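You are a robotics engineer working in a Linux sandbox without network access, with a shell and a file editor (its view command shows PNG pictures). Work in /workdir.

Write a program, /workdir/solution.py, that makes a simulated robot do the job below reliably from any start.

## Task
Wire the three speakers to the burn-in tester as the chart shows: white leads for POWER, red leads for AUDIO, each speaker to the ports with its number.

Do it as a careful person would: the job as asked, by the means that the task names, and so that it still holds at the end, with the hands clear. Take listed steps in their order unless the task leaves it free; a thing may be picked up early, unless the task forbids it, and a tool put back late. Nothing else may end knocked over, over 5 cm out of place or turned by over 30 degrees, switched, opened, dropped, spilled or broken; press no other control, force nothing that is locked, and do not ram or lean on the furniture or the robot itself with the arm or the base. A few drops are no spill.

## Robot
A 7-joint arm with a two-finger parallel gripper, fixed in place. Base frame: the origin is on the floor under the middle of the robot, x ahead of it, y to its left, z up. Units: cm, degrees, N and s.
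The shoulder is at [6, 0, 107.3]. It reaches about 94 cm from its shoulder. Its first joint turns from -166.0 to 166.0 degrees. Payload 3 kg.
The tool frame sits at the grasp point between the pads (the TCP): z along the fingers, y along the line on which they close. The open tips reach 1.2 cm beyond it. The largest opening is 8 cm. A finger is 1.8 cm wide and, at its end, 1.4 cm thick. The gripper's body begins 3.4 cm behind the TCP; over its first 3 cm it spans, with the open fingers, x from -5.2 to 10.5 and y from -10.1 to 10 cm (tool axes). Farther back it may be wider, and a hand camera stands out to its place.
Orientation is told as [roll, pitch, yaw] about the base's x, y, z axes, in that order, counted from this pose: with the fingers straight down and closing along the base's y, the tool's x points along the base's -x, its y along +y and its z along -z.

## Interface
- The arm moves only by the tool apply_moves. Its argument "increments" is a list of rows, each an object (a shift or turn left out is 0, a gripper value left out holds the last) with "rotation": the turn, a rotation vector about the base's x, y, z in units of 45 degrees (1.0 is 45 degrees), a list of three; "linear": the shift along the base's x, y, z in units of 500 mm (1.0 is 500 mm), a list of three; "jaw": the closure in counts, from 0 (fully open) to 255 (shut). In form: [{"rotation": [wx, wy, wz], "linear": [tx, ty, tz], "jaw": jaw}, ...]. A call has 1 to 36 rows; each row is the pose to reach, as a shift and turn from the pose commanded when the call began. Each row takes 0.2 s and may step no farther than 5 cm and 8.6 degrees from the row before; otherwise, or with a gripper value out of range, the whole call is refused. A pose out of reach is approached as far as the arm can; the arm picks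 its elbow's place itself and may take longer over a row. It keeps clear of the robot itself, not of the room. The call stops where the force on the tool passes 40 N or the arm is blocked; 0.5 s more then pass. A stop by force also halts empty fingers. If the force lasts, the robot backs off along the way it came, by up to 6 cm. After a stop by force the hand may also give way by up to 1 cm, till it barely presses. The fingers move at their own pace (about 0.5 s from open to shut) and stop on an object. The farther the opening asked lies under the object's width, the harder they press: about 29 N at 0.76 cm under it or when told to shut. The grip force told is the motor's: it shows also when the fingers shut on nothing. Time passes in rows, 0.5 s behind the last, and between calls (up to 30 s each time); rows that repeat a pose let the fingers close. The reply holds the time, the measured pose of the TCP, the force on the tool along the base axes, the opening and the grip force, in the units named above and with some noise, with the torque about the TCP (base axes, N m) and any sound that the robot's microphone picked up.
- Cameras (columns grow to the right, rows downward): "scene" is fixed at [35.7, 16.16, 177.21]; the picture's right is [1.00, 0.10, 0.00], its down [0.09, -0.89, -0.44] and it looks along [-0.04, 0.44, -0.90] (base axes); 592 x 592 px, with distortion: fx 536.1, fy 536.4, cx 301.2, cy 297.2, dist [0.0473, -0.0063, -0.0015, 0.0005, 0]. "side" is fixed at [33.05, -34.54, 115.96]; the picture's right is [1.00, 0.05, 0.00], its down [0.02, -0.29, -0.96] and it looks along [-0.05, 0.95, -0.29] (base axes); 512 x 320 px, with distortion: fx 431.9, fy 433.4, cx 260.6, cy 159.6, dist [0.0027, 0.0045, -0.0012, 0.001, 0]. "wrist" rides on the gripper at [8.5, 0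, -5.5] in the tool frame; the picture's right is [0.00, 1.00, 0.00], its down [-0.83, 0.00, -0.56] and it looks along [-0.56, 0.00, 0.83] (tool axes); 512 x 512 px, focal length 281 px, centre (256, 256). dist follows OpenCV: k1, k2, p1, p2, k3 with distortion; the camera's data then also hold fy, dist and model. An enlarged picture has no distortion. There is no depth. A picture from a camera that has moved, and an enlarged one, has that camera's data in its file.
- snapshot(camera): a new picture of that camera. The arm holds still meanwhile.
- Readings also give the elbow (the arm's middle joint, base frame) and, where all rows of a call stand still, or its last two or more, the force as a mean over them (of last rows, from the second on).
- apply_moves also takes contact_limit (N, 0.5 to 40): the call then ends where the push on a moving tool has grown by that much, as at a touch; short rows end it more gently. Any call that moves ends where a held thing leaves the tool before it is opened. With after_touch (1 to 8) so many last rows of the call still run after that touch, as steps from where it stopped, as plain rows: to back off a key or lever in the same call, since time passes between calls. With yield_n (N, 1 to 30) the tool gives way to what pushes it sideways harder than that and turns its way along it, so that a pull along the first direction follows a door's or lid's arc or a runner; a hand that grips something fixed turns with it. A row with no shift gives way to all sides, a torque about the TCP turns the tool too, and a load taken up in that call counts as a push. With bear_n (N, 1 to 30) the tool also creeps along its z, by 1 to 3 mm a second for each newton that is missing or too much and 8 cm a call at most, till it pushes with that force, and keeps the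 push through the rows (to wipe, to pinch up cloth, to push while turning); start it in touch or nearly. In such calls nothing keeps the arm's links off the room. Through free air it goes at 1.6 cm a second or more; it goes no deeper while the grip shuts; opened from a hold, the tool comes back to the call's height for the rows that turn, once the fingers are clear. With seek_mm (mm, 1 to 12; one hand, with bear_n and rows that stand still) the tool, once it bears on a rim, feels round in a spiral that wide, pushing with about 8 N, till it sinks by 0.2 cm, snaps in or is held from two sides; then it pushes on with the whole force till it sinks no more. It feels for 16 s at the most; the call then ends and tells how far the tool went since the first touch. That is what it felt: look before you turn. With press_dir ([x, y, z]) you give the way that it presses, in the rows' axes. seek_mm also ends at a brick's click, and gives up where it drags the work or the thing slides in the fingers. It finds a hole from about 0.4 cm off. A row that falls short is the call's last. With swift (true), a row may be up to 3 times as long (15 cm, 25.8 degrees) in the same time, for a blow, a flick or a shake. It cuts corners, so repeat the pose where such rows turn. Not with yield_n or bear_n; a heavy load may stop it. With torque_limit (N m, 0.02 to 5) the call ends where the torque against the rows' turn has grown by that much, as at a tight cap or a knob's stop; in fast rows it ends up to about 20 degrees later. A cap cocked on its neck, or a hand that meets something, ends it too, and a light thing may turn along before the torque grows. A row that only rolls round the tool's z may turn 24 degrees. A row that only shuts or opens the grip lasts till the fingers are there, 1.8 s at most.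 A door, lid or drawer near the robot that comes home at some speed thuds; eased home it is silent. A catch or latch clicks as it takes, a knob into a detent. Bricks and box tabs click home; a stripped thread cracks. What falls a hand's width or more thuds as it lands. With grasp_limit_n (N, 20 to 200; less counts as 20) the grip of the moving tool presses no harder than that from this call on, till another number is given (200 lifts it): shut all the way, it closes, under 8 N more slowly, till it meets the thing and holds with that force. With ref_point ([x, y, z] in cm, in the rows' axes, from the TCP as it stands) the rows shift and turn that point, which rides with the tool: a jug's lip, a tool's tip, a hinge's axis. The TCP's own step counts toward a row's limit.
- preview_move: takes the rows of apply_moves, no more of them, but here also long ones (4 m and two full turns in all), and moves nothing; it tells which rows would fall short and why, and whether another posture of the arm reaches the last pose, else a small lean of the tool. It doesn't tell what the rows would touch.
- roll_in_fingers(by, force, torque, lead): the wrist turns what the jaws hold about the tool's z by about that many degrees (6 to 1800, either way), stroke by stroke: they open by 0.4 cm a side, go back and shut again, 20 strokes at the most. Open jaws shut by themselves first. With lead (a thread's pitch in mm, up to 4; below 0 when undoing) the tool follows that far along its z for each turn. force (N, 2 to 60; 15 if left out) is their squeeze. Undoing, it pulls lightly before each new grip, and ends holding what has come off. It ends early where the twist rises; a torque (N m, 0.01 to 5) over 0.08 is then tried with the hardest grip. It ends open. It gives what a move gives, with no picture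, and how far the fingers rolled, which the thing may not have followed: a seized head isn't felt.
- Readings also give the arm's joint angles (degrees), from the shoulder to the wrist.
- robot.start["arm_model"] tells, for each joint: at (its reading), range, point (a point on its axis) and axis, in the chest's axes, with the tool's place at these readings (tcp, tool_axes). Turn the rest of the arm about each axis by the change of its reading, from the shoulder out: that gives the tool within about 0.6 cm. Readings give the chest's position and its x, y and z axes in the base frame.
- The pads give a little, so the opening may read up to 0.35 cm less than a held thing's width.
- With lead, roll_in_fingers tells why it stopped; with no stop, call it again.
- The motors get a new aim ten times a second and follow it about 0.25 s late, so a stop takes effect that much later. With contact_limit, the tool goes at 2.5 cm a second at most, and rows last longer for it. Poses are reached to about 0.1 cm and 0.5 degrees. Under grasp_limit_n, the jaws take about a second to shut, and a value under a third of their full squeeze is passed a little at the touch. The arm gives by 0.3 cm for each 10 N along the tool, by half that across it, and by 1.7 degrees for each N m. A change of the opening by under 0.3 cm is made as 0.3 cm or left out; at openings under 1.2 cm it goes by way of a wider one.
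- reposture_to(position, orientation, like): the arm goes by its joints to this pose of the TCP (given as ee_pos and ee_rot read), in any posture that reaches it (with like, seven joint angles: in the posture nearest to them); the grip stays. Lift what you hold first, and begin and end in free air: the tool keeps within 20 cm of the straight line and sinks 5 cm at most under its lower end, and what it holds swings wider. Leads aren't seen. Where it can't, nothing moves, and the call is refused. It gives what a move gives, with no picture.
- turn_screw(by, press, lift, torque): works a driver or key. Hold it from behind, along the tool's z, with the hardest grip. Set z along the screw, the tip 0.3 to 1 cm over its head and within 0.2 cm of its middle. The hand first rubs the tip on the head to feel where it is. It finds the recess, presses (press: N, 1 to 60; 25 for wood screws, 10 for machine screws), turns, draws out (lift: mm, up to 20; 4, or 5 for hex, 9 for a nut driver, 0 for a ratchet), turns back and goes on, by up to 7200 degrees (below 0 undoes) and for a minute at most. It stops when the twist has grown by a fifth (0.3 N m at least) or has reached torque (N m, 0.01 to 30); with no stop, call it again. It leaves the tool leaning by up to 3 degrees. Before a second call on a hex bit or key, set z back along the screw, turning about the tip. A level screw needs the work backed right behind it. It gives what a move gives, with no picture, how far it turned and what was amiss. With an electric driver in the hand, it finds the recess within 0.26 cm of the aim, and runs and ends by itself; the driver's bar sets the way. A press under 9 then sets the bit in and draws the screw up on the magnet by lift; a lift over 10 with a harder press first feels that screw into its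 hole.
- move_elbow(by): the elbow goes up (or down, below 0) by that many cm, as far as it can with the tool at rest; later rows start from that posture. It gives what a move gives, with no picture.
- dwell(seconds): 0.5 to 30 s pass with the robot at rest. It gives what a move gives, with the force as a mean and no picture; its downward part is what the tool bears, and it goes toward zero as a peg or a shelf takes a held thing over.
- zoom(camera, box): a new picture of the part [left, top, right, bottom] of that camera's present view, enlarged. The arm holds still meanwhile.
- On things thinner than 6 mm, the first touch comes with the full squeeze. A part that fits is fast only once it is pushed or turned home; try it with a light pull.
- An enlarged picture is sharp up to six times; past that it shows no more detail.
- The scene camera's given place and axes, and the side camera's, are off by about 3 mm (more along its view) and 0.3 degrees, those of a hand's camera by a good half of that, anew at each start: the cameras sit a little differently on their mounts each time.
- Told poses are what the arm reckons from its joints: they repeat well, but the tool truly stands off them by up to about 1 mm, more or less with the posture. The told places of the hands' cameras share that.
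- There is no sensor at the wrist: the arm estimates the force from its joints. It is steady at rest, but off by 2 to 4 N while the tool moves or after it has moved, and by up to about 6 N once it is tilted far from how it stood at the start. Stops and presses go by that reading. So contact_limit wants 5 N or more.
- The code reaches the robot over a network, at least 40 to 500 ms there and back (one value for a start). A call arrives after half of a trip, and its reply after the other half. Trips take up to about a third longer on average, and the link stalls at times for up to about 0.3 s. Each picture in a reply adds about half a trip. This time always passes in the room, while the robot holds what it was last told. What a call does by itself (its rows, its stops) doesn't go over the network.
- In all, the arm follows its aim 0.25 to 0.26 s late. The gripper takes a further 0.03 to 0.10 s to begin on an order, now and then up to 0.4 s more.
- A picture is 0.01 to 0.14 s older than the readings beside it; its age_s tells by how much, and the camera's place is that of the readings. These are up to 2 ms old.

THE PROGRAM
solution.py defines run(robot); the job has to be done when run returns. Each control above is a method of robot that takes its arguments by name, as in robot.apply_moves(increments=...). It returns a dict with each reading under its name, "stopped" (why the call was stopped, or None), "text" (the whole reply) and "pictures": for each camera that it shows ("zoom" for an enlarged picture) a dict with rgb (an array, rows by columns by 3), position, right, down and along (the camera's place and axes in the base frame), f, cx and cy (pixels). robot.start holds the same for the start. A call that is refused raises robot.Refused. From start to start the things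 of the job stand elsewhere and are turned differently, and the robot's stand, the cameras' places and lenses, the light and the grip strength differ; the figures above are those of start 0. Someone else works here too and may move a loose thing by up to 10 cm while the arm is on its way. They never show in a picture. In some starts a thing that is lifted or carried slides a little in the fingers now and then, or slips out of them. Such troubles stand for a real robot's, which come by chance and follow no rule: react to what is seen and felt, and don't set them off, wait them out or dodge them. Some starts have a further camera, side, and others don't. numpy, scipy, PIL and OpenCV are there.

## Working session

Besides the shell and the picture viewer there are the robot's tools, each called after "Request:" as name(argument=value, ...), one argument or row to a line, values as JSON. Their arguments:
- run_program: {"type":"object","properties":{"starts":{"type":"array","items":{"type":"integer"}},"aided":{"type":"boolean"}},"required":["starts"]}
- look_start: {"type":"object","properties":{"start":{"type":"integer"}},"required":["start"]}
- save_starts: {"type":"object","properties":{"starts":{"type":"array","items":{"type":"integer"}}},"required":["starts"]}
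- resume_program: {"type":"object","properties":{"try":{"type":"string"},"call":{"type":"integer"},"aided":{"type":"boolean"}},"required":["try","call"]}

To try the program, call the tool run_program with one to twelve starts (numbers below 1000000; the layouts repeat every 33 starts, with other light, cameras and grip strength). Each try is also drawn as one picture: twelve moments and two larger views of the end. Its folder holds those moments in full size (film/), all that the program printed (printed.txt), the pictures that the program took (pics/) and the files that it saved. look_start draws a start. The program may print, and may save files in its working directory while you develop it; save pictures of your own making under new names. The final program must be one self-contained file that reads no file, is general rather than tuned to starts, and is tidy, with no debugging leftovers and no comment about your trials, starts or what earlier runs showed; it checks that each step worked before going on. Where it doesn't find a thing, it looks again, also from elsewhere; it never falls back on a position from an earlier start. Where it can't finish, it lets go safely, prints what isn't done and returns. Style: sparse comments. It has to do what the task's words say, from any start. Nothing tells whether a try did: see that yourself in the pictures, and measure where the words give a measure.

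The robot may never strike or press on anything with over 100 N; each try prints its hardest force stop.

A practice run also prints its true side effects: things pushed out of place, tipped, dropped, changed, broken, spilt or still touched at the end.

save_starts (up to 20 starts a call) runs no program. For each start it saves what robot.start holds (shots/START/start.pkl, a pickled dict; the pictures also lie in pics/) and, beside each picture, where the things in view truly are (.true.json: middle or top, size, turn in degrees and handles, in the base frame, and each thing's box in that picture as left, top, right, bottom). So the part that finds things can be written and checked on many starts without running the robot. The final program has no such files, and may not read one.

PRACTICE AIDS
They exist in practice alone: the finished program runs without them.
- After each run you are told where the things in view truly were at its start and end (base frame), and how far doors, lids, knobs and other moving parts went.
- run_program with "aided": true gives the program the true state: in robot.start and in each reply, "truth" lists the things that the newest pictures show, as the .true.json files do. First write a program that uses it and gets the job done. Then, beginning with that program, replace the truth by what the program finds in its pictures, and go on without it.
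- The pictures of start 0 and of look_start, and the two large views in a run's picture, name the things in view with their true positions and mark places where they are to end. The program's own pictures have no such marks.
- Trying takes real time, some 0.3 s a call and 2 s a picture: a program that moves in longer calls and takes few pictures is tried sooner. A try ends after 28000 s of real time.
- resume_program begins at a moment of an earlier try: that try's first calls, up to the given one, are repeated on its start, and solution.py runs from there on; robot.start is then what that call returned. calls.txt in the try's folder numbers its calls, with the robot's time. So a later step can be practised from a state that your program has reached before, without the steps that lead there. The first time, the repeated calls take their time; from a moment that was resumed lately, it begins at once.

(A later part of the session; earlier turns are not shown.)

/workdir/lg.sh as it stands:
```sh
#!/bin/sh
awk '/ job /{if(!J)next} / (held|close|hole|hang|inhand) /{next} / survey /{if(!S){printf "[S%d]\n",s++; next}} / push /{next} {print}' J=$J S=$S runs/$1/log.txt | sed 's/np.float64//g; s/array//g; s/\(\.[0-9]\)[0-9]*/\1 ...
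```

```bash
cd /workdir; ./lg.sh 017_start22 130 | head -70
```

```text
0 found [49.7 63.0 73.2] -44.9 [0.4 -0.5 0.4] 0.3; 1 calibrated [0.0 0.0 0.2] 7.7 [-0.0 0.1 0.3] -0.2 0.2; 
[S0] 3 crossing [-18.3 -11.1] -1.0 [[-31.8 -5.6];  [-29.5 -6.5];  [-29.1 -6.8];  [-28.6 -7.0];  [-28.2 -7.2];  [-27.7 -7.4];  [-27.2 -7.6];  [-26.8 -7.7];  [-26.3 -7.8];  [-25.8 -7.9];  [-25.3 -8.0];  [-24.8 -8.1];  [-24.3 -8.2];  [-23.8 -8.4];  [-23.4 -8.5];  [-22.9 -8.7];  [-22.4 -8.9];  [-22.0 -9.1];  [-21.5 -9.3];  [-21.1 -9.6];  [-20.7 -9.9];  [-20.3 -10.1];  [-19.8 -10.4];  [-19.4 -10.6];  [-18.9 -10.8];  [-18.5 -11.0];  [-18.0 -11.2];  [-17.6 -11.4];  [-17.1 -11.6];  [-16.7 -11.9];  [-16.3 -12.2];  [-15.9 -12.5];  [-15.5 -12.8];  [-15.1 -13.1];  [-14.7 -13.4];  [-14.2 -13.6];  [-13.8 -13.9];  [-13.4 -14.1];  [-12.9 -14.3];  [-12.4 -14.4];  [-11.9 -14.5];  [-11.4 -14.6];  [-10.9 -14.7];  [-10.5 -14.9];  [-10.0 -15.0];  [-9.5 -15.1];  [-9.0 -15.2];  [-8.5 -15.3];  [-8.0 -15.4];  [-7.5 -15.6];  [-7.1 -15.7];  [-6.6 -15.9];  [-6.1 -16.1];  [-5.7 -16.2];  [-3.5 -17.]] [[-33.6 -10.9];  [-31.2 -11.5];  [-30.7 -11.6];  [-30.2 -11.7];  [-29.7 -11.8];  [-29.2 -11.9];  [-28.7 -11.9];  [-28.2 -11.9];  [-27.7 -11.9];  [-27.2 -11.9];  [-26.7 -11.8];  [-26.2 -11.8];  [-25.7 -11.7];  [-25.3 -11.6];  [-24.8 -11.5];  [-24.3 -11.5];  [-23.8 -11.4];  [-23.3 -11.4];  [-22.8 -11.4];  [-22.3 -11.3];  [-21.8 -11.3];  [-21.3 -11.3];  [-20.8 -11.3];  [-20.3 -11.2];  [-19.8 -11.2];  [-19.3 -11.2];  [-18.8 -11.1];  [-18.3 -11.1];  [-17.8 -11.0];  [-17.3 -10.9];  [-16.8 -10.8];  [-16.3 -10.8];  [-15.8 -10.8];  [-15.3 -10.8];  [-14.8 -10.9];  [-14.3 -11.0];  [-13.8 -11.0];  [-13.3 -11.0];  [-12.8 -10.9];  [-12.3 -10.8];  [-11.9 -10.7];  [-11.4 -10.6];  [-10.9 -10.5];  [-10.4 -10.4];  [-9.9 -10.4];  [-9.4 -10.4];  [-8.9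 -10.3];  [-8.4 -10.3];  [-7.9 -10.3];  [-7.4 -10.3];  [-6.9 -10.4];  [-6.4 -10.5];  [-5.9 -10.6];  [-5.4 -10.8];  [-3.2 -11.3]]; 14 gripped wide [-30.4 -6.3 1.4] 1.5; 26 pushed wide tester 0 home; 
[S1] 28 crossing [-28.1 -11.7] 1.8 [[-33.6 -10.9];  [-31.2 -11.4];  [-30.7 -11.5];  [-30.3 -11.7];  [-29.8 -11.7];  [-29.3 -11.7];  [-28.8 -11.7];  [-28.3 -11.7];  [-27.8 -11.7];  [-27.3 -11.6];  [-26.8 -11.6];  [-26.3 -11.5];  [-25.8 -11.5];  [-25.3 -11.4];  [-24.8 -11.4];  [-24.3 -11.3];  [-23.8 -11.3];  [-23.3 -11.3];  [-22.8 -11.2];  [-22.3 -11.2];  [-21.8 -11.1];  [-21.3 -11.2];  [-20.8 -11.2];  [-20.3 -11.2];  [-19.8 -11.1];  [-19.3 -11.0];  [-18.8 -11.];  [-18.3 -10.9];  [-17.8 -10.8];  [-17.3 -10.7];  [-16.8 -10.7];  [-16.3 -10.8];  [-15.8 -10.9];  [-15.3 -10.9];  [-14.8 -10.9];  [-14.3 -11.0];  [-13.8 -11.0];  [-13.3 -11.0];  [-12.8 -11.0];  [-12.3 -10.9];  [-11.9 -10.8];  [-11.4 -10.7];  [-10.9 -10.6];  [-10.4 -10.5];  [-9.9 -10.5];  [-9.4 -10.5];  [-8.9 -10.4];  [-8.4 -10.4];  [-7.9 -10.3];  [-7.4 -10.4];  [-6.9 -10.4];  [-6.4 -10.6];  [-5.9 -10.7];  [-5.4 -10.8];  [-3.2 -11.3]] [[-33.5 -8.5];  [-31.6 -9.8];  [-31.1 -10.1];  [-30.7 -10.4];  [-30.3 -10.6];  [-29.9 -10.9];  [-29.4 -11.1];  [-29.0 -11.3];  [-28.5 -11.5];  [-28.1 -11.7];  [-27.6 -11.8];  [-27.1 -11.9];  [-26.6 -12.0];  [-26.1 -12.0];  [-25.6 -12.1];  [-25.1 -12.2];  [-24.6 -12.3];  [-24.1 -12.4];  [-23.7 -12.6];  [-23.2 -12.8];  [-22.7 -12.9];  [-22.2 -13.1];  [-21.8 -13.3];  [-21.3 -13.3];  [-20.8 -13.4];  [-20.3 -13.4];  [-19.8 -13.3];  [-19.3 -13.2];  [-18.8 -13.1];  [-18.3 -12.9];  [-17.9 -12.7];  [-17.4 -12.5];  [-17.0 -12.3];  [-16.5 -12.1];  [-16.1 -11.8];  [-15.7 -11.5];  [-15.3 -11.2];  [-15.0 -10.8];  [-14.7 -10.4];  [-14.5 -10.0];  [-14.3 -9.5];  [-14.1 -9.0];  [-14.0 -8.6];  [-13.9 -8.1];  [-13.9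 -7.6];  [-13.9 -7.1];  [-13.9 -6.6];  [-13.9 -6.1];  [-13.9 -5.6];  [-13.9 -5.1];  [-13.9 -4.6];  [-13.9 -4.1];  [-13.9 -3.6];  [-13.9 -3.1];  [-13.9 -2.6]]; 29 crossing [-15.1 -10.9] 2.6 [[-33.6 -10.9];  [-31.2 -11.4];  [-30.7 -11.5];  [-30.3 -11.7];  [-29.8 -11.7];  [-29.3 -11.7];  [-28.8 -11.7];  [-28.3 -11.7];  [-27.8 -11.7];  [-27.3 -11.6];  [-26.8 -11.6];  [-26.3 -11.5];  [-25.8 -11.5];  [-25.3 -11.4];  [-24.8 -11.4];  [-24.3 -11.3];  [-23.8 -11.3];  [-23.3 -11.3];  [-22.8 -11.2];  [-22.3 -11.2];  [-21.8 -11.1];  [-21.3 -11.2];  [-20.8 -11.2];  [-20.3 -11.2];  [-19.8 -11.1];  [-19.3 -11.0];  [-18.8 -11.];  [-18.3 -10.9];  [-17.8 -10.8];  [-17.3 -10.7];  [-16.8 -10.7];  [-16.3 -10.8];  [-15.8 -10.9];  [-15.3 -10.9];  [-14.8 -10.9];  [-14.3 -11.0];  [-13.8 -11.0];  [-13.3 -11.0];  [-12.8 -11.0];  [-12.3 -10.9];  [-11.9 -10.8];  [-11.4 -10.7];  [-10.9 -10.6];  [-10.4 -10.5];  [-9.9 -10.5];  [-9.4 -10.5];  [-8.9 -10.4];  [-8.4 -10.4];  [-7.9 -10.3];  [-7.4 -10.4];  [-6.9 -10.4];  [-6.4 -10.6];  [-5.9 -10.7];  [-5.4 -10.8];  [-3.2 -11.3]] [[-33.5 -8.5];  [-31.6 -9.8];  [-31.1 -10.1];  [-30.7 -10.4];  [-30.3 -10.6];  [-29.9 -10.9];  [-29.4 -11.1];  [-29.0 -11.3];  [-28.5 -11.5];  [-28.1 -11.7];  [-27.6 -11.8];  [-27.1 -11.9];  [-26.6 -12.0];  [-26.1 -12.0];  [-25.6 -12.1];  [-25.1 -12.2];  [-24.6 -12.3];  [-24.1 -12.4];  [-23.7 -12.6];  [-23.2 -12.8];  [-22.7 -12.9];  [-22.2 -13.1];  [-21.8 -13.3];  [-21.3 -13.3];  [-20.8 -13.4];  [-20.3 -13.4];  [-19.8 -13.3];  [-19.3 -13.2];  [-18.8 -13.1];  [-18.3 -12.9];  [-17.9 -12.7];  [-17.4 -12.5];  [-17.0 -12.3];  [-16.5 -12.1];  [-16.1 -11.8];  [-15.7 -11.5];  [-15.3 -11.2];  [-15.0 -10.8];  [-14.7 -10.4];  [-14.5 -10.0];  [-14.3 -9.5];  [-14.1 -9.0];  [-14.0 -8.6];  [-13.9 -8.1];  [-13.9 -7.6];  [-13.9 -7.1];  [-13.9 -6.6];  [-13.9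 -6.1];  [-13.9 -5.6];  [-13.9 -5.1];  [-13.9 -4.6];  [-13.9 -4.1];  [-13.9 -3.6];  [-13.9 -3.1];  [-13.9 -2.6]]; 39 gripped wide [-27.8 -21.8 1.3] 1.5; 52 pushed wide tester 1 home; 
[S2] 54 crossing [-8.9 -10.4] 13.6 [[-33.7 -10.9];  [-31.2 -11.3];  [-30.7 -11.5];  [-30.2 -11.6];  [-29.8 -11.6];  [-29.3 -11.6];  [-28.8 -11.6];  [-28.3 -11.6];  [-27.8 -11.6];  [-27.3 -11.6];  [-26.8 -11.6];  [-26.3 -11.5];  [-25.8 -11.5];  [-25.3 -11.4];  [-24.8 -11.4];  [-24.3 -11.3];  [-23.8 -11.3];  [-23.3 -11.2];  [-22.8 -11.2];  [-22.3 -11.2];  [-21.8 -11.2];  [-21.3 -11.2];  [-20.8 -11.2];  [-20.3 -11.2];  [-19.8 -11.2];  [-19.3 -11.1];  [-18.8 -10.9];  [-18.3 -10.8];  [-17.8 -10.7];  [-17.3 -10.7];  [-16.8 -10.7];  [-16.3 -10.8];  [-15.8 -10.8];  [-15.3 -10.9];  [-14.8 -10.9];  [-14.3 -11.0];  [-13.8 -11.0];  [-13.3 -11.0];  [-12.8 -11.0];  [-12.3 -10.9];  [-11.8 -10.8];  [-11.4 -10.7];  [-10.9 -10.5];  [-10.4 -10.5];  [-9.9 -10.5];  [-9.4 -10.4];  [-8.9 -10.4];  [-8.4 -10.3];  [-7.9 -10.3];  [-7.4 -10.4];  [-6.9 -10.4];  [-6.4 -10.5];  [-5.9 -10.6];  [-5.4 -10.8];  [-3.2 -11.3]] [[-25.8 -17.7];  [-23.3 -18.4];  [-22.8 -18.5];  [-22.3 -18.6];  [-21.8 -18.7];  [-21.4 -18.9];  [-20.9 -18.9];  [-20.4 -18.9];  [-19.9 -18.9];  [-19.4 -18.8];  [-18.9 -18.7];  [-18.4 -18.6];  [-17.9 -18.5];  [-17.4 -18.3];  [-17.0 -18.1];  [-16.5 -17.9];  [-16.1 -17.7];  [-15.6 -17.6];  [-15.1 -17.5];  [-14.6 -17.4];  [-14.1 -17.3];  [-13.6 -17.2];  [-13.2 -17.];  [-12.7 -16.7];  [-12.3 -16.4];  [-12. -16.1];  [-11.6 -15.7];  [-11.3 -15.3];  [-11. -15.0];  [-10.6 -14.6];  [-10.3 -14.2];  [-10.0 -13.8];  [-9.8 -13.4];  [-9.6 -12.9];  [-9.4 -12.4];  [-9.3 -11.9];  [-9.1 -11.5];  [-9.0 -11.0];  [-8.9 -10.5];  [-8.8 -10.0];  [-8.7 -9.5];  [-8.6 -9.0];  [-8.6 -8.5];  [-8.7 -8.0];  [-8.8 -7.5];  [-8.9 -7.0];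  [-9.0 -6.6];  [-9.1 -6.1];  [-9.1 -5.6];  [-9.1 -5.1];  [-9.1 -4.6];  [-9.1 -4.1];  [-9.1 -3.6];  [-9.1 -3.1];  [-9.1 -2.6]]; 55 crossing [-28.2 -11.6] 4.6 [[-33.7 -10.9];  [-31.2 -11.3];  [-30.7 -11.5];  [-30.2 -11.6];  [-29.8 -11.6];  [-29.3 -11.6];  [-28.8 -11.6];  [-28.3 -11.6];  [-27.8 -11.6];  [-27.3 -11.6];  [-26.8 -11.6];  [-26.3 -11.5];  [-25.8 -11.5];  [-25.3 -11.4];  [-24.8 -11.4];  [-24.3 -11.3];  [-23.8 -11.3];  [-23.3 -11.2];  [-22.8 -11.2];  [-22.3 -11.2];  [-21.8 -11.2];  [-21.3 -11.2];  [-20.8 -11.2];  [-20.3 -11.2];  [-19.8 -11.2];  [-19.3 -11.1];  [-18.8 -10.9];  [-18.3 -10.8];  [-17.8 -10.7];  [-17.3 -10.7];  [-16.8 -10.7];  [-16.3 -10.8];  [-15.8 -10.8];  [-15.3 -10.9];  [-14.8 -10.9];  [-14.3 -11.0];  [-13.8 -11.0];  [-13.3 -11.0];  [-12.8 -11.0];  [-12.3 -10.9];  [-11.8 -10.8];  [-11.4 -10.7];  [-10.9 -10.5];  [-10.4 -10.5];  [-9.9 -10.5];  [-9.4 -10.4];  [-8.9 -10.4];  [-8.4 -10.3];  [-7.9 -10.3];  [-7.4 -10.4];  [-6.9 -10.4];  [-6.4 -10.5];  [-5.9 -10.6];  [-5.4 -10.8];  [-3.2 -11.3]] [[-33.5 -8.5];  [-31.6 -9.8];  [-31.2 -10.1];  [-30.8 -10.4];  [-30.3 -10.7];  [-29.9 -10.9];  [-29.5 -11.2];  [-29.0 -11.3];  [-28.5 -11.5];  [-28.1 -11.7];  [-27.6 -11.8];  [-27.1 -11.9];  [-26.6 -12.0];  [-26.1 -12.0];  [-25.6 -12.1];  [-25.1 -12.2];  [-24.6 -12.3];  [-24.1 -12.4];  [-23.7 -12.6];  [-23.2 -12.8];  [-22.7 -12.9];  [-22.2 -13.1];  [-21.8 -13.2];  [-21.3 -13.3];  [-20.8 -13.3];  [-20.3 -13.3];  [-19.8 -13.3];  [-19.3 -13.2];  [-18.8 -13.1];  [-18.3 -13.0];  [-17.9 -12.8];  [-17.4 -12.6];  [-17.0 -12.3];  [-16.5 -12.1];  [-16.1 -11.8];  [-15.7 -11.5];  [-15.3 -11.2];  [-15.0 -10.8];  [-14.7 -10.4];  [-14.5 -10.0];  [-14.3 -9.5];  [-14.1 -9.0];  [-14.0 -8.6];  [-13.9 -8.1];  [-13.9 -7.6];  [-13.9 -7.1];  [-13.9 -6.6];  [-13.9 -6.1];  [-13.9 -5.6];  [-13.9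 -5.1];  [-13.9 -4.6];  [-13.9 -4.1];  [-13.9 -3.6];  [-13.9 -3.1];  [-13.9 -2.6]]; 56 crossing [-15.1 -10.9] 6.9 [[-33.7 -10.9];  [-31.2 -11.3];  [-30.7 -11.5];  [-30.2 -11.6];  [-29.8 -11.6];  [-29.3 -11.6];  [-28.8 -11.6];  [-28.3 -11.6];  [-27.8 -11.6];  [-27.3 -11.6];  [-26.8 -11.6];  [-26.3 -11.5];  [-25.8 -11.5];  [-25.3 -11.4];  [-24.8 -11.4];  [-24.3 -11.3];  [-23.8 -11.3];  [-23.3 -11.2];  [-22.8 -11.2];  [-22.3 -11.2];  [-21.8 -11.2];  [-21.3 -11.2];  [-20.8 -11.2];  [-20.3 -11.2];  [-19.8 -11.2];  [-19.3 -11.1];  [-18.8 -10.9];  [-18.3 -10.8];  [-17.8 -10.7];  [-17.3 -10.7];  [-16.8 -10.7];  [-16.3 -10.8];  [-15.8 -10.8];  [-15.3 -10.9];  [-14.8 -10.9];  [-14.3 -11.0];  [-13.8 -11.0];  [-13.3 -11.0];  [-12.8 -11.0];  [-12.3 -10.9];  [-11.8 -10.8];  [-11.4 -10.7];  [-10.9 -10.5];  [-10.4 -10.5];  [-9.9 -10.5];  [-9.4 -10.4];  [-8.9 -10.4];  [-8.4 -10.3];  [-7.9 -10.3];  [-7.4 -10.4];  [-6.9 -10.4];  [-6.4 -10.5];  [-5.9 -10.6];  [-5.4 -10.8];  [-3.2 -11.3]] [[-33.5 -8.5];  [-31.6 -9.8];  [-31.2 -10.1];  [-30.8 -10.4];  [-30.3 -10.7];  [-29.9 -10.9];  [-29.5 -11.2];  [-29.0 -11.3];  [-28.5 -11.5];  [-28.1 -11.7];  [-27.6 -11.8];  [-27.1 -11.9];  [-26.6 -12.0];  [-26.1 -12.0];  [-25.6 -12.1];  [-25.1 -12.2];  [-24.6 -12.3];  [-24.1 -12.4];  [-23.7 -12.6];  [-23.2 -12.8];  [-22.7 -12.9];  [-22.2 -13.1];  [-21.8 -13.2];  [-21.3 -13.3];  [-20.8 -13.3];  [-20.3 -13.3];  [-19.8 -13.3];  [-19.3 -13.2];  [-18.8 -13.1];  [-18.3 -13.0];  [-17.9 -12.8];  [-17.4 -12.6];  [-17.0 -12.3];  [-16.5 -12.1];  [-16.1 -11.8];  [-15.7 -11.5];  [-15.3 -11.2];  [-15.0 -10.8];  [-14.7 -10.4];  [-14.5 -10.0];  [-14.3 -9.5];  [-14.1 -9.0];  [-14.0 -8.6];  [-13.9 -8.1];  [-13.9 -7.6];  [-13.9 -7.1];  [-13.9 -6.6];  [-13.9 -6.1];  [-13.9 -5.6];  [-13.9 -5.1];  [-13.9 -4.6];  [-13.9 -4.1];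  [-13.9 -3.6];  [-13.9 -3.1];  [-13.9 -2.6]]; 64 shift 8.7 cost 7.1 link 4 at [-1.3 -4.6] course 20.9 flip 0 lean 30 [-1. -19. 1.4] [-5. -19.] 90.0; 65 gripped cable [-1.3 -4.6 1.4] 0.2; 
[S3] 67 crossing [-27.8 -11.8] -3.1 [[-33.6 -8.5];  [-31.5 -9.8];  [-31.1 -10.2];  [-30.7 -10.4];  [-30.3 -10.7];  [-29.9 -10.9];  [-29.4 -11.1];  [-29. -11.3];  [-28.5 -11.6];  [-28.0 -11.7];  [-27.5 -11.9];  [-27.1 -11.9];  [-26.6 -12.0];  [-26.1 -12.1];  [-25.6 -12.1];  [-25.1 -12.3];  [-24.6 -12.4];  [-24.1 -12.5];  [-23.6 -12.6];  [-23.2 -12.8];  [-22.7 -13.];  [-22.2 -13.1];  [-21.7 -13.3];  [-21.3 -13.4];  [-20.8 -13.4];  [-20.3 -13.4];  [-19.8 -13.3];  [-19.3 -13.2];  [-18.8 -13.1];  [-18.3 -13.0];  [-17.9 -12.8];  [-17.4 -12.6];  [-17.0 -12.3];  [-16.5 -12.1];  [-16.1 -11.8];  [-15.7 -11.5];  [-15.3 -11.2];  [-15.0 -10.8];  [-14.7 -10.4];  [-14.5 -10.0];  [-14.2 -9.5];  [-14.1 -9.0];  [-14.0 -8.6];  [-13.9 -8.1];  [-13.9 -7.6];  [-13.9 -7.1];  [-13.9 -6.6];  [-13.9 -6.1];  [-13.9 -5.6];  [-13.9 -5.1];  [-13.9 -4.6];  [-13.9 -4.1];  [-13.9 -3.6];  [-13.9 -3.1];  [-13.9 -2.6]] [[-3.2 -11.3];  [-5.6 -10.7];  [-6.1 -10.6];  [-6.6 -10.5];  [-7.1 -10.5];  [-7.6 -10.5];  [-8.1 -10.4];  [-8.6 -10.4];  [-9.1 -10.4];  [-9.6 -10.4];  [-10.1 -10.5];  [-10.6 -10.6];  [-11.0 -10.7];  [-11.5 -10.8];  [-12.0 -10.9];  [-12.5 -11.0];  [-13.0 -11.0];  [-13.5 -11.0];  [-14.0 -11.0];  [-14.5 -11.0];  [-15.0 -10.9];  [-15.5 -10.9];  [-16.0 -10.9];  [-16.5 -10.8];  [-17.0 -10.8];  [-17.5 -10.8];  [-18.0 -10.9];  [-18.5 -11.];  [-19.0 -11.0];  [-19.5 -11.1];  [-20.0 -11.2];  [-20.5 -11.2];  [-21.0 -11.2];  [-21.5 -11.2];  [-22.0 -11.2];  [-22.5 -11.2];  [-23.0 -11.2];  [-23.5 -11.3];  [-24.0 -11.3];  [-24.5 -11.4];  [-25.0 -11.5];  [-25.5 -11.5];  [-26. -11.6];  [-26.5 -11.7];  [-26.9 -11.7];  [-27.4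 -11.8];  [-27.9 -11.8];  [-28.4 -11.8];  [-28.9 -11.8];  [-29.4 -11.7];  [-29.9 -11.6];  [-30.4 -11.5];  [-30.9 -11.4];  [-31.4 -11.3];  [-33.7 -10.9]]; 68 crossing [-15.1 -11.0] -7.5 [[-33.6 -8.5];  [-31.5 -9.8];  [-31.1 -10.2];  [-30.7 -10.4];  [-30.3 -10.7];  [-29.9 -10.9];  [-29.4 -11.1];  [-29. -11.3];  [-28.5 -11.6];  [-28.0 -11.7];  [-27.5 -11.9];  [-27.1 -11.9];  [-26.6 -12.0];  [-26.1 -12.1];  [-25.6 -12.1];  [-25.1 -12.3];  [-24.6 -12.4];  [-24.1 -12.5];  [-23.6 -12.6];  [-23.2 -12.8];  [-22.7 -13.];  [-22.2 -13.1];  [-21.7 -13.3];  [-21.3 -13.4];  [-20.8 -13.4];  [-20.3 -13.4];  [-19.8 -13.3];  [-19.3 -13.2];  [-18.8 -13.1];  [-18.3 -13.0];  [-17.9 -12.8];  [-17.4 -12.6];  [-17.0 -12.3];  [-16.5 -12.1];  [-16.1 -11.8];  [-15.7 -11.5];  [-15.3 -11.2];  [-15.0 -10.8];  [-14.7 -10.4];  [-14.5 -10.0];  [-14.2 -9.5];  [-14.1 -9.0];  [-14.0 -8.6];  [-13.9 -8.1];  [-13.9 -7.6];  [-13.9 -7.1];  [-13.9 -6.6];  [-13.9 -6.1];  [-13.9 -5.6];  [-13.9 -5.1];  [-13.9 -4.6];  [-13.9 -4.1];  [-13.9 -3.6];  [-13.9 -3.1];  [-13.9 -2.6]] [[-3.2 -11.3];  [-5.6 -10.7];  [-6.1 -10.6];  [-6.6 -10.5];  [-7.1 -10.5];  [-7.6 -10.5];  [-8.1 -10.4];  [-8.6 -10.4];  [-9.1 -10.4];  [-9.6 -10.4];  [-10.1 -10.5];  [-10.6 -10.6];  [-11.0 -10.7];  [-11.5 -10.8];  [-12.0 -10.9];  [-12.5 -11.0];  [-13.0 -11.0];  [-13.5 -11.0];  [-14.0 -11.0];  [-14.5 -11.0];  [-15.0 -10.9];  [-15.5 -10.9];  [-16.0 -10.9];  [-16.5 -10.8];  [-17.0 -10.8];  [-17.5 -10.8];  [-18.0 -10.9];  [-18.5 -11.];  [-19.0 -11.0];  [-19.5 -11.1];  [-20.0 -11.2];  [-20.5 -11.2];  [-21.0 -11.2];  [-21.5 -11.2];  [-22.0 -11.2];  [-22.5 -11.2];  [-23.0 -11.2];  [-23.5 -11.3];  [-24.0 -11.3];  [-24.5 -11.4];  [-25.0 -11.5];  [-25.5 -11.5];  [-26. -11.6];  [-26.5 -11.7];  [-26.9 -11.7];  [-27.4 -11.8];  [-27.9 -11.8];  [-28.4 -11.8];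  [-28.9 -11.8];  [-29.4 -11.7];  [-29.9 -11.6];  [-30.4 -11.5];  [-30.9 -11.4];  [-31.4 -11.3];  [-33.7 -10.9]]; 69 crossing [-8.8 -10.4] 11.9 [[-3.2 -11.3];  [-5.6 -10.7];  [-6.1 -10.6];  [-6.6 -10.5];  [-7.1 -10.5];  [-7.6 -10.5];  [-8.1 -10.4];  [-8.6 -10.4];  [-9.1 -10.4];  [-9.6 -10.4];  [-10.1 -10.5];  [-10.6 -10.6];  [-11.0 -10.7];  [-11.5 -10.8];  [-12.0 -10.9];  [-12.5 -11.0];  [-13.0 -11.0];  [-13.5 -11.0];  [-14.0 -11.0];  [-14.5 -11.0];  [-15.0 -10.9];  [-15.5 -10.9];  [-16.0 -10.9];  [-16.5 -10.8];  [-17.0 -10.8];  [-17.5 -10.8];  [-18.0 -10.9];  [-18.5 -11.];  [-19.0 -11.0];  [-19.5 -11.1];  [-20.0 -11.2];  [-20.5 -11.2];  [-21.0 -11.2];  [-21.5 -11.2];  [-22.0 -11.2];  [-22.5 -11.2];  [-23.0 -11.2];  [-23.5 -11.3];  [-24.0 -11.3];  [-24.5 -11.4];  [-25.0 -11.5];  [-25.5 -11.5];  [-26. -11.6];  [-26.5 -11.7];  [-26.9 -11.7];  [-27.4 -11.8];  [-27.9 -11.8];  [-28.4 -11.8];  [-28.9 -11.8];  [-29.4 -11.7];  [-29.9 -11.6];  [-30.4 -11.5];  [-30.9 -11.4];  [-31.4 -11.3];  [-33.7 -10.9]] [[-25.8 -17.7];  [-23.8 -18.2];  [-23.3 -18.4];  [-22.9 -18.6];  [-22.4 -18.7];  [-21.9 -18.8];  [-21.4 -18.8];  [-20.9 -18.8];  [-20.4 -18.8];  [-19.9 -18.8];  [-19.4 -18.8];  [-18.9 -18.7];  [-18.4 -18.6];  [-18. -18.5];  [-17.5 -18.3];  [-17.0 -18.2];  [-16.5 -18.0];  [-16.0 -17.9];  [-15.6 -17.7];  [-15.1 -17.6];  [-14.6 -17.4];  [-14.1 -17.3];  [-13.7 -17.1];  [-13.2 -16.9];  [-12.8 -16.7];  [-12.3 -16.4];  [-12.0 -16.1];  [-11.6 -15.7];  [-11.3 -15.3];  [-11.0 -14.9];  [-10.7 -14.5];  [-10.4 -14.1];  [-10.1 -13.7];  [-9.8 -13.3];  [-9.6 -12.9];  [-9.4 -12.4];  [-9.2 -12.];  [-9.0 -11.5];  [-8.9 -11.0];  [-8.7 -10.5];  [-8.7 -10.0];  [-8.7 -9.5];  [-8.7 -9.0];  [-8.7 -8.5];  [-8.8 -8.0];  [-8.9 -7.5];  [-8.9 -7.0];  [-9. -6.5];  [-9.0 -6.1];  [-9.1 -5.6];  [-9.1 -5.1];  [-9.1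 -4.6];  [-9.1 -4.1];  [-9.1 -3.6];  [-9.1 -3.1];  [-9.1 -2.6]]; 78 gripped red [-4.4 -18.5 1.4] 0.8; 97 pushed red tester 5 home; 
< truncated lines 6-17 >
...-6.5];  [9.1 -6.0];  [8.9 -5.5];  [8.7 -5.0];  [8.6 -4.6];  [8.6 -4.1];  [8.6 -3.6];  [8.6 -3.1];  [8.6 -2.6]] [[28.2 -16.5];  [26.2 -16.6];  [25.7 -16.7];  [25.2 -16.7];  [24.7 -16.7];  [24.2 -16.7];  [23.7 -16.8];  [23.2 -16.7];  [22.7 -16.7];  [22.2 -16.7];  [21.7 -16.7];  [21.2 -16.6];  [20.7 -16.6];  [20.2 -16.6];  [19.7 -16.6];  [19.2 -16.5];  [18.7 -16.5];  [18.2 -16.5];  [17.7 -16.4];  [17.2 -16.4];  [16.7 -16.4];  [16.2 -16.4];  [15.7 -16.4];  [15.2 -16.4];  [14.7 -16.2];  [14.3 -16.0];  [13.9 -15.7];  [13.4 -15.5];  [13.0 -15.2];  [12.7 -14.8];  [12.4 -14.4];  [12.2 -14.0];  [12. -13.5];  [11.8 -13.0];  [11.6 -12.6];  [11.4 -12.1];  [11.3 -11.6];  [11.3 -11.1];  [11.4 -10.6];  [11.4 -10.1];  [11.5 -9.6];  [11.7 -9.2];  [11.9 -8.7];  [12.1 -8.3];  [12.3 -7.8];  [12.5 -7.3];  [12.7 -6.9];  [13. -6.4];  [13.2 -6.0];  [13.3 -5.5];  [13.5 -5.0];  [13.6 -4.6];  [13.6 -4.1];  [13.6 -3.6];  [13.6 -3.1];  [13.6 -2.6]]; 279 crossing [11.3 -10.8] -2.3 [[28.1 -19.6];  [25.8 -19.2];  [25.3 -19.1];  [24.8 -19.];  [24.3 -18.9];  [23.8 -18.8];  [23.3 -18.8];  [22.8 -18.8];  [22.3 -18.7];  [21.8 -18.6];  [21.3 -18.6];  [20.9 -18.5];  [20.4 -18.4];  [19.9 -18.3];  [19.4 -18.2];  [18.9 -18.0];  [18.4 -17.9];  [18.0 -17.7];  [17.5 -17.5];  [17.1 -17.1];  [16.8 -16.8];  [16.4 -16.5];  [16.0 -16.1];  [15.6 -15.8];  [15.3 -15.5];  [14.9 -15.2];  [14.5 -14.8];  [14.1 -14.5];  [13.7 -14.2];  [13.4 -13.8];  [13.1 -13.4];  [12.8 -13.0];  [12.6 -12.6];  [12.3 -12.2];  [12.0 -11.8];  [11.7 -11.4];  [11.4 -11.];  [11.1 -10.5];  [10.9 -10.1];  [10.6 -9.7];  [10.4 -9.2];  [10.2 -8.8];  [10.0 -8.3];  [9.8 -7.9];  [9.6 -7.4];  [9.4 -6.9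];  [9.2 -6.5];  [9.1 -6.0];  [8.9 -5.5];  [8.7 -5.0];  [8.6 -4.6];  [8.6 -4.1];  [8.6 -3.6];  [8.6 -3.1];  [8.6 -2.6]] [[28.2 -16.5];  [26.2 -16.6];  [25.7 -16.7];  [25.2 -16.7];  [24.7 -16.7];  [24.2 -16.7];  [23.7 -16.8];  [23.2 -16.7];  [22.7 -16.7];  [22.2 -16.7];  [21.7 -16.7];  [21.2 -16.6];  [20.7 -16.6];  [20.2 -16.6];  [19.7 -16.6];  [19.2 -16.5];  [18.7 -16.5];  [18.2 -16.5];  [17.7 -16.4];  [17.2 -16.4];  [16.7 -16.4];  [16.2 -16.4];  [15.7 -16.4];  [15.2 -16.4];  [14.7 -16.2];  [14.3 -16.0];  [13.9 -15.7];  [13.4 -15.5];  [13.0 -15.2];  [12.7 -14.8];  [12.4 -14.4];  [12.2 -14.0];  [12. -13.5];  [11.8 -13.0];  [11.6 -12.6];  [11.4 -12.1];  [11.3 -11.6];  [11.3 -11.1];  [11.4 -10.6];  [11.4 -10.1];  [11.5 -9.6];  [11.7 -9.2];  [11.9 -8.7];  [12.1 -8.3];  [12.3 -7.8];  [12.5 -7.3];  [12.7 -6.9];  [13. -6.4];  [13.2 -6.0];  [13.3 -5.5];  [13.5 -5.0];  [13.6 -4.6];  [13.6 -4.1];  [13.6 -3.6];  [13.6 -3.1];  [13.6 -2.6]]; 284 trouble the fingers came down on something ; 
[S16] 286 crossing [16.3 -16.4] -1.7 [[28.1 -19.6];  [25.7 -19.2];  [25.3 -19.1];  [24.8 -18.9];  [24.3 -18.8];  [23.8 -18.8];  [23.3 -18.8];  [22.8 -18.7];  [22.3 -18.7];  [21.8 -18.6];  [21.3 -18.5];  [20.8 -18.4];  [20.3 -18.3];  [19.8 -18.3];  [19.3 -18.2];  [18.8 -18.0];  [18.4 -17.9];  [17.9 -17.7];  [17.5 -17.5];  [17.1 -17.2];  [16.7 -16.8];  [16.4 -16.5];  [16.0 -16.1];  [15.7 -15.7];  [15.3 -15.4];  [14.9 -15.1];  [14.5 -14.8];  [14.1 -14.5];  [13.7 -14.2];  [13.4 -13.8];  [13.1 -13.4];  [12.8 -13.0];  [12.5 -12.6];  [12.2 -12.2];  [12.0 -11.8];  [11.7 -11.3];  [11.5 -10.9];  [11.2 -10.5];  [10.9 -10.1];  [10.6 -9.7];  [10.4 -9.2];  [10.2 -8.8];  [10.0 -8.3];  [9.8 -7.9];  [9.6 -7.4];  [9.4 -6.9];  [9.2 -6.5];  [9.1 -6.0];  [8.9 -5.5];  [8.7 -5.0];  [8.6 -4.6];  [8.6 -4.1];  [8.6 -3.6];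  [8.6 -3.1];  [8.6 -2.6]] [[28.2 -16.4];  [25.8 -16.6];  [25.3 -16.7];  [24.8 -16.7];  [24.3 -16.7];  [23.8 -16.7];  [23.3 -16.7];  [22.8 -16.6];  [22.3 -16.6];  [21.8 -16.6];  [21.3 -16.6];  [20.8 -16.5];  [20.3 -16.5];  [19.8 -16.5];  [19.3 -16.5];  [18.8 -16.4];  [18.3 -16.4];  [17.8 -16.4];  [17.3 -16.4];  [16.8 -16.4];  [16.3 -16.4];  [15.8 -16.4];  [15.3 -16.3];  [14.8 -16.2];  [14.3 -16.0];  [13.9 -15.8];  [13.5 -15.5];  [13.1 -15.2];  [12.8 -14.8];  [12.5 -14.4];  [12.2 -14.0];  [12.0 -13.5];  [11.8 -13.1];  [11.6 -12.6];  [11.5 -12.1];  [11.5 -11.6];  [11.4 -11.1];  [11.4 -10.6];  [11.4 -10.1];  [11.5 -9.6];  [11.7 -9.2];  [11.9 -8.7];  [12.1 -8.3];  [12.3 -7.8];  [12.5 -7.3];  [12.7 -6.9];  [13. -6.4];  [13.2 -6.0];  [13.3 -5.5];  [13.5 -5.0];  [13.6 -4.6];  [13.6 -4.1];  [13.6 -3.6];  [13.6 -3.1];  [13.6 -2.6]]; 287 crossing [11.4 -10.8] -1.9 [[28.1 -19.6];  [25.7 -19.2];  [25.3 -19.1];  [24.8 -18.9];  [24.3 -18.8];  [23.8 -18.8];  [23.3 -18.8];  [22.8 -18.7];  [22.3 -18.7];  [21.8 -18.6];  [21.3 -18.5];  [20.8 -18.4];  [20.3 -18.3];  [19.8 -18.3];  [19.3 -18.2];  [18.8 -18.0];  [18.4 -17.9];  [17.9 -17.7];  [17.5 -17.5];  [17.1 -17.2];  [16.7 -16.8];  [16.4 -16.5];  [16.0 -16.1];  [15.7 -15.7];  [15.3 -15.4];  [14.9 -15.1];  [14.5 -14.8];  [14.1 -14.5];  [13.7 -14.2];  [13.4 -13.8];  [13.1 -13.4];  [12.8 -13.0];  [12.5 -12.6];  [12.2 -12.2];  [12.0 -11.8];  [11.7 -11.3];  [11.5 -10.9];  [11.2 -10.5];  [10.9 -10.1];  [10.6 -9.7];  [10.4 -9.2];  [10.2 -8.8];  [10.0 -8.3];  [9.8 -7.9];  [9.6 -7.4];  [9.4 -6.9];  [9.2 -6.5];  [9.1 -6.0];  [8.9 -5.5];  [8.7 -5.0];  [8.6 -4.6];  [8.6 -4.1];  [8.6 -3.6];  [8.6 -3.1];  [8.6 -2.6]] [[28.2 -16.4];  [25.8 -16.6];  [25.3 -16.7];  [24.8 -16.7];  [24.3 -16.7];  [23.8 -16.7];  [23.3 -16.7];  [22.8 -16.6];  [22.3 -16.6];  [21.8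 -16.6];  [21.3 -16.6];  [20.8 -16.5];  [20.3 -16.5];  [19.8 -16.5];  [19.3 -16.5];  [18.8 -16.4];  [18.3 -16.4];  [17.8 -16.4];  [17.3 -16.4];  [16.8 -16.4];  [16.3 -16.4];  [15.8 -16.4];  [15.3 -16.3];  [14.8 -16.2];  [14.3 -16.0];  [13.9 -15.8];  [13.5 -15.5];  [13.1 -15.2];  [12.8 -14.8];  [12.5 -14.4];  [12.2 -14.0];  [12.0 -13.5];  [11.8 -13.1];  [11.6 -12.6];  [11.5 -12.1];  [11.5 -11.6];  [11.4 -11.1];  [11.4 -10.6];  [11.4 -10.1];  [11.5 -9.6];  [11.7 -9.2];  [11.9 -8.7];  [12.1 -8.3];  [12.3 -7.8];  [12.5 -7.3];  [12.7 -6.9];  [13. -6.4];  [13.2 -6.0];  [13.3 -5.5];  [13.5 -5.0];  [13.6 -4.6];  [13.6 -4.1];  [13.6 -3.6];  [13.6 -3.1];  [13.6 -2.6]]; 292 gripped slim [5.5 -13.2 1.3] 1.3; 
[S17] 295 crossing [16.3 -16.4] -2.1 [[28.1 -19.7];  [25.7 -19.3];  [25.2 -19.2];  [24.7 -19.1];  [24.2 -19.0];  [23.7 -18.9];  [23.2 -18.8];  [22.7 -18.7];  [22.2 -18.7];  [21.8 -18.6];  [21.3 -18.6];  [20.8 -18.5];  [20.3 -18.4];  [19.8 -18.3];  [19.3 -18.2];  [18.8 -18.1];  [18.3 -17.9];  [17.9 -17.7];  [17.4 -17.5];  [17.1 -17.1];  [16.7 -16.8];  [16.4 -16.4];  [16.0 -16.0];  [15.7 -15.7];  [15.3 -15.4];  [14.8 -15.1];  [14.5 -14.8];  [14.1 -14.4];  [13.8 -14.1];  [13.4 -13.7];  [13.1 -13.3];  [12.8 -13.];  [12.5 -12.6];  [12.2 -12.2];  [11.9 -11.8];  [11.6 -11.3];  [11.4 -10.9];  [11.1 -10.5];  [10.9 -10.0];  [10.6 -9.6];  [10.4 -9.2];  [10.1 -8.7];  [9.9 -8.3];  [9.7 -7.8];  [9.5 -7.4];  [9.3 -6.9];  [9.1 -6.5];  [8.9 -6.0];  [8.8 -5.5];  [8.7 -5.0];  [8.6 -4.5];  [8.5 -4.0];  [8.5 -3.5];  [8.5 -3.0];  [8.6 -2.6]] [[28.2 -16.4];  [25.7 -16.6];  [25.2 -16.6];  [24.7 -16.6];  [24.2 -16.7];  [23.7 -16.6];  [23.2 -16.6];  [22.7 -16.6];  [22.2 -16.6];  [21.7 -16.6];  [21.2 -16.6];  [20.7 -16.5];  [20.2 -16.5];  [19.7 -16.5];  [19.2 -16.5];  [18.7 -16.5];  [18.2 -16.5];  [17.7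 -16.4];  [17.2 -16.4];  [16.7 -16.4];  [16.2 -16.4];  [15.7 -16.4];  [15.3 -16.3];  [14.8 -16.2];  [14.3 -16.1];  [13.8 -15.8];  [13.5 -15.5];  [13.2 -15.1];  [12.9 -14.7];  [12.6 -14.3];  [12.3 -13.9];  [12. -13.5];  [11.8 -13.0];  [11.6 -12.6];  [11.4 -12.1];  [11.3 -11.6];  [11.3 -11.1];  [11.4 -10.6];  [11.4 -10.1];  [11.5 -9.6];  [11.7 -9.2];  [11.9 -8.7];  [12.1 -8.3];  [12.3 -7.8];  [12.5 -7.3];  [12.7 -6.9];  [13. -6.4];  [13.2 -6.0];  [13.3 -5.5];  [13.5 -5.0];  [13.6 -4.6];  [13.6 -4.1];  [13.6 -3.6];  [13.6 -3.1];  [13.6 -2.6]]; 296 crossing [11.4 -10.8] -2.5 [[28.1 -19.7];  [25.7 -19.3];  [25.2 -19.2];  [24.7 -19.1];  [24.2 -19.0];  [23.7 -18.9];  [23.2 -18.8];  [22.7 -18.7];  [22.2 -18.7];  [21.8 -18.6];  [21.3 -18.6];  [20.8 -18.5];  [20.3 -18.4];  [19.8 -18.3];  [19.3 -18.2];  [18.8 -18.1];  [18.3 -17.9];  [17.9 -17.7];  [17.4 -17.5];  [17.1 -17.1];  [16.7 -16.8];  [16.4 -16.4];  [16.0 -16.0];  [15.7 -15.7];  [15.3 -15.4];  [14.8 -15.1];  [14.5 -14.8];  [14.1 -14.4];  [13.8 -14.1];  [13.4 -13.7];  [13.1 -13.3];  [12.8 -13.];  [12.5 -12.6];  [12.2 -12.2];  [11.9 -11.8];  [11.6 -11.3];  [11.4 -10.9];  [11.1 -10.5];  [10.9 -10.0];  [10.6 -9.6];  [10.4 -9.2];  [10.1 -8.7];  [9.9 -8.3];  [9.7 -7.8];  [9.5 -7.4];  [9.3 -6.9];  [9.1 -6.5];  [8.9 -6.0];  [8.8 -5.5];  [8.7 -5.0];  [8.6 -4.5];  [8.5 -4.0];  [8.5 -3.5];  [8.5 -3.0];  [8.6 -2.6]] [[28.2 -16.4];  [25.7 -16.6];  [25.2 -16.6];  [24.7 -16.6];  [24.2 -16.7];  [23.7 -16.6];  [23.2 -16.6];  [22.7 -16.6];  [22.2 -16.6];  [21.7 -16.6];  [21.2 -16.6];  [20.7 -16.5];  [20.2 -16.5];  [19.7 -16.5];  [19.2 -16.5];  [18.7 -16.5];  [18.2 -16.5];  [17.7 -16.4];  [17.2 -16.4];  [16.7 -16.4];  [16.2 -16.4];  [15.7 -16.4];  [15.3 -16.3];  [14.8 -16.2];  [14.3 -16.1];  [13.8 -15.8];  [13.5 -15.5];  [13.2 -15.1];  [12.9 -14.7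];  [12.6 -14.3];  [12.3 -13.9];  [12. -13.5];  [11.8 -13.0];  [11.6 -12.6];  [11.4 -12.1];  [11.3 -11.6];  [11.3 -11.1];  [11.4 -10.6];  [11.4 -10.1];  [11.5 -9.6];  [11.7 -9.2];  [11.9 -8.7];  [12.1 -8.3];  [12.3 -7.8];  [12.5 -7.3];  [12.7 -6.9];  [13. -6.4];  [13.2 -6.0];  [13.3 -5.5];  [13.5 -5.0];  [13.6 -4.6];  [13.6 -4.1];  [13.6 -3.6];  [13.6 -3.1];  [13.6 -2.6]]; 301 gripped red [27.3 -19.5 1.3] 0.8; 318 pushed red speaker 4 home; 
[S18] 323 gripped slim [5.5 -13.1 1.3] 1.3; 
[S19] 329 gripped red [27.4 -16.3 1.3] 0.8; 345 pushed red speaker 5 home; 
[S20] 349 gripped slim [5.5 -13.2 1.3] 1.2; 351 put back [2.5 -18.6] -40.0; 352 trouble the plug has shifted in the fingers None; 
[S21] 356 gripped slim [2.9 -18.7 1.3] 0.7; 357 trouble the plug stood on its edge None; 
[S22] 361 gripped slim [3.9 -19.6 1.3] 0.7; 362 trouble the plug stood on its edge None; 
[S23] 365 shift 1.2 cost 0.7 link 4 at [0.4 -20.9] course 288.2 flip 0 lean 0 [0.8 -20.9 1.2] [4.5 -19.4] -68.0; 366 gripped cable [0.5 -20.9 1.1] 0.2; 
[S24] 369 shift 3.4 cost 1.6 link 7 at [-2.0 -21.4] course 264.6 flip 0 lean 0 [-1.6 -20.4 1.2] [4.4 -17.1] -54.0; 370 gripped cable [-2.1 -21.4 1.1] 0.2; 
[S25] 374 gripped slim [5.4 -20.5 1.3] 0.7; 375 trouble the plug stood on its edge None; 
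[S26] 378 shift 4.5 cost 3.7 link 4 at [2.0 -21.9] course 273.6 flip 0 lean 0 [0.8 -20.9 1.2] [4.5 -19.4] -68.0; 379 gripped cable [2.0 -22.0 1.1] 0.3; 
[S27] 382 shift 6.4 cost 4.6 link 7 at [-1.9 -21.4] course 264.9 flip 0 lean 0 [-1.6 -20.4 1.2] [4.4 -17.1] -54.0; 383 gripped cable [-1.9 -21.4 1.1] 0.2; 
[S28] 386 shift 6.0 cost 5.5 link 0 at [5.6 -20.3] course 291.3 flip 0 lean 0 [4.5 -19.4 1.2] [4.5 -19.4] -68.0; 387 gripped cable [5.6 -20.4 1.1] 0.7; 388 trouble the plug stood on its edge None; 
[S29] 391 shift 7.4 cost 6.7 link 4 at [1.9 -21.7] course 277.4 flip 0 lean 0 [0.8 -20.9 1.2] [4.5 -19.4] -68.0; 392 gripped cable [1.9 -21.7 1.1] 0.2; 
[S30] 395 shift 7.8 cost 2.5 link 10 at [-4.7 -20.6] course 235.0 flip 180 lean 0 [-2.6 -18.4 1.2] [6.0 -14.0] -54.0; 396 gripped cable [-4.7 -20.6 1.1] 0.2; 
[S31] 399 shift 6.2 cost 5.5 link 0 at [7.0 -19.5] course 288.6 flip 0 lean 0 [6.2 -19.4 1.2] [6.2 -19.4] -82.0; 400 gripped cable [7. -19.6 1.1] 0.7; 401 trouble the plug stood on its edge None; 
[S32] 404 shift 9.1 cost 8.5 link 0 at [7.4 -20.6] course 282.7 flip 0 lean 0 [6.2 -19.4 1.2] [6.2 -19.4] -82.0; 405 gripped cable [7.4 -20.6 1.1] 0.7; 406 trouble the plug stood on its edge None; 
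[S33] 409 shift 11.3 cost 10.3 link 6 at [1.4 -20.9] course 267.2 flip 0 lean 0 [-1.1 -21.2 1.2] [4.5 -19.4] -68.0; 410 gripped cable [1.3 -20.9 1.1] 0.2; 
[S34] 413 shift 9.2 cost 8.5 link 0 at [5.  -21.2] course 284.0 flip 0 lean 0 [4.5 -19.4 1.2] [4.5 -19.4] -68.0; 414 gripped cable [4.9 -21.2 1.1] 0.7; 415 trouble the plug stood on its edge None; 
[S35] 418 shift 9.7 cost 8.5 link 0 at [5.2 -22.2] course 279.3 flip 0 lean 0 [4.5 -19.4 1.2] [4.5 -19.4] -68.0; 419 gripped cable [5.1 -22.2 1.1] 0.7; 420 trouble the plug stood on its edge None; 
[S36] 423 shift 11.1 cost 10.3 link 6 at [-0.7 -22.3] course 256.4 flip 180 lean 0 [-1.1 -21.2 1.2] [4.5 -19.4] -68.0; 424 gripped cable [-0.7 -22.3 1.1] 0.2; 
[S37] 427 shift 10.8 cost 5.5 link 10 at [-4.4 -20.5] course 234.2 flip 180 lean 0 [-2.6 -18.4 1.2] [6.0 -14.0] -54.0; 428 gripped cable [-4.3 -20.4 1.1] 0.2; 
[S38] 431 shift 13.8 cost 13.0 link 5 at [1.7 -21.3] course 271.4 flip 0 lean 0 [-0.1 -21.1 1.2] [4.5 -19.4] -68.0; 432 gripped cable [1.7 -21.4 1.1] 0.3; 
[S39] 435 shift 13.8 cost 8.5 link 10 at [-4.5 -20.4] course 233.8 flip 180 lean 0 [-2.6 -18.4 1.2] [6.0 -14.0] -54.0; 436 gripped cable [-4.5 -20.4 1.1] 0.2; 
[S40] 439 shift 15.6 cost 13.9 link 8 at [-1.2 -20.8] course 249.7 flip 180 lean 0 [-2.2 -19.8 1.2] [3.8 -15.0] -40.0; 440 gripped cable [-1.2 -20.8 1.1] 0.2; 
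[S41] 443 shift 16.4 cost 15.7 link 4 at [2.2  -21.2] course 280.0 flip 0 lean 0 [0.8 -20.9 1.2] [4.5 -19.4] -68.0; 444 gripped cable [2.2 -21.2 1.0] 0.3; 
[S42] 447 shift 16.7 cost 11.5 link 10 at [-4.5 -20.2] course 237.0 flip 180 lean 0 [-2.6 -18.4 1.2] [6.0 -14.0] -54.0; 448 gripped cable [-4.5 -20.2 1.1] 0.2; 
[S43] 451 shift 15.2 cost 14.5 link 0 at [6.6 -19.6] course 292.1 flip 0 lean 0 [6.2 -19.4 1.2] [6.2 -19.4] -82.0; 452 gripped cable [6.6 -19.6 1.1] 0.7; 453 trouble the plug stood on its edge None; 
[S44] 456 shift 18.8 cost 4.5 link 14 at [-5.1 -16.8] course 217.0 flip 180 lean 15 [-15.9 -13.2 1.3] [-28.9 -8.4] 68.0; 457 gripped cable [-5.2 -16.8 1.2] 0.2; 
[S45] 461 gripped slim [-25.6 -15.5 1.3] 0.7; 462 trouble the plug stood on its edge None; 
[S46] 466 gripped slim [-26.1 -16.6 1.3] 0.7; 467 trouble the plug stood on its edge None; 
[S47] 470 shift 1.5 cost 0.7 link 4 at [-22.9 -17.3] course 70.2 flip 0 lean 0 [-21.2 -17.7 1.2] [-25.2 -17.1] 82.0; 471 gripped cable [-22.9 -17.4 1.0] 0.2; 
```

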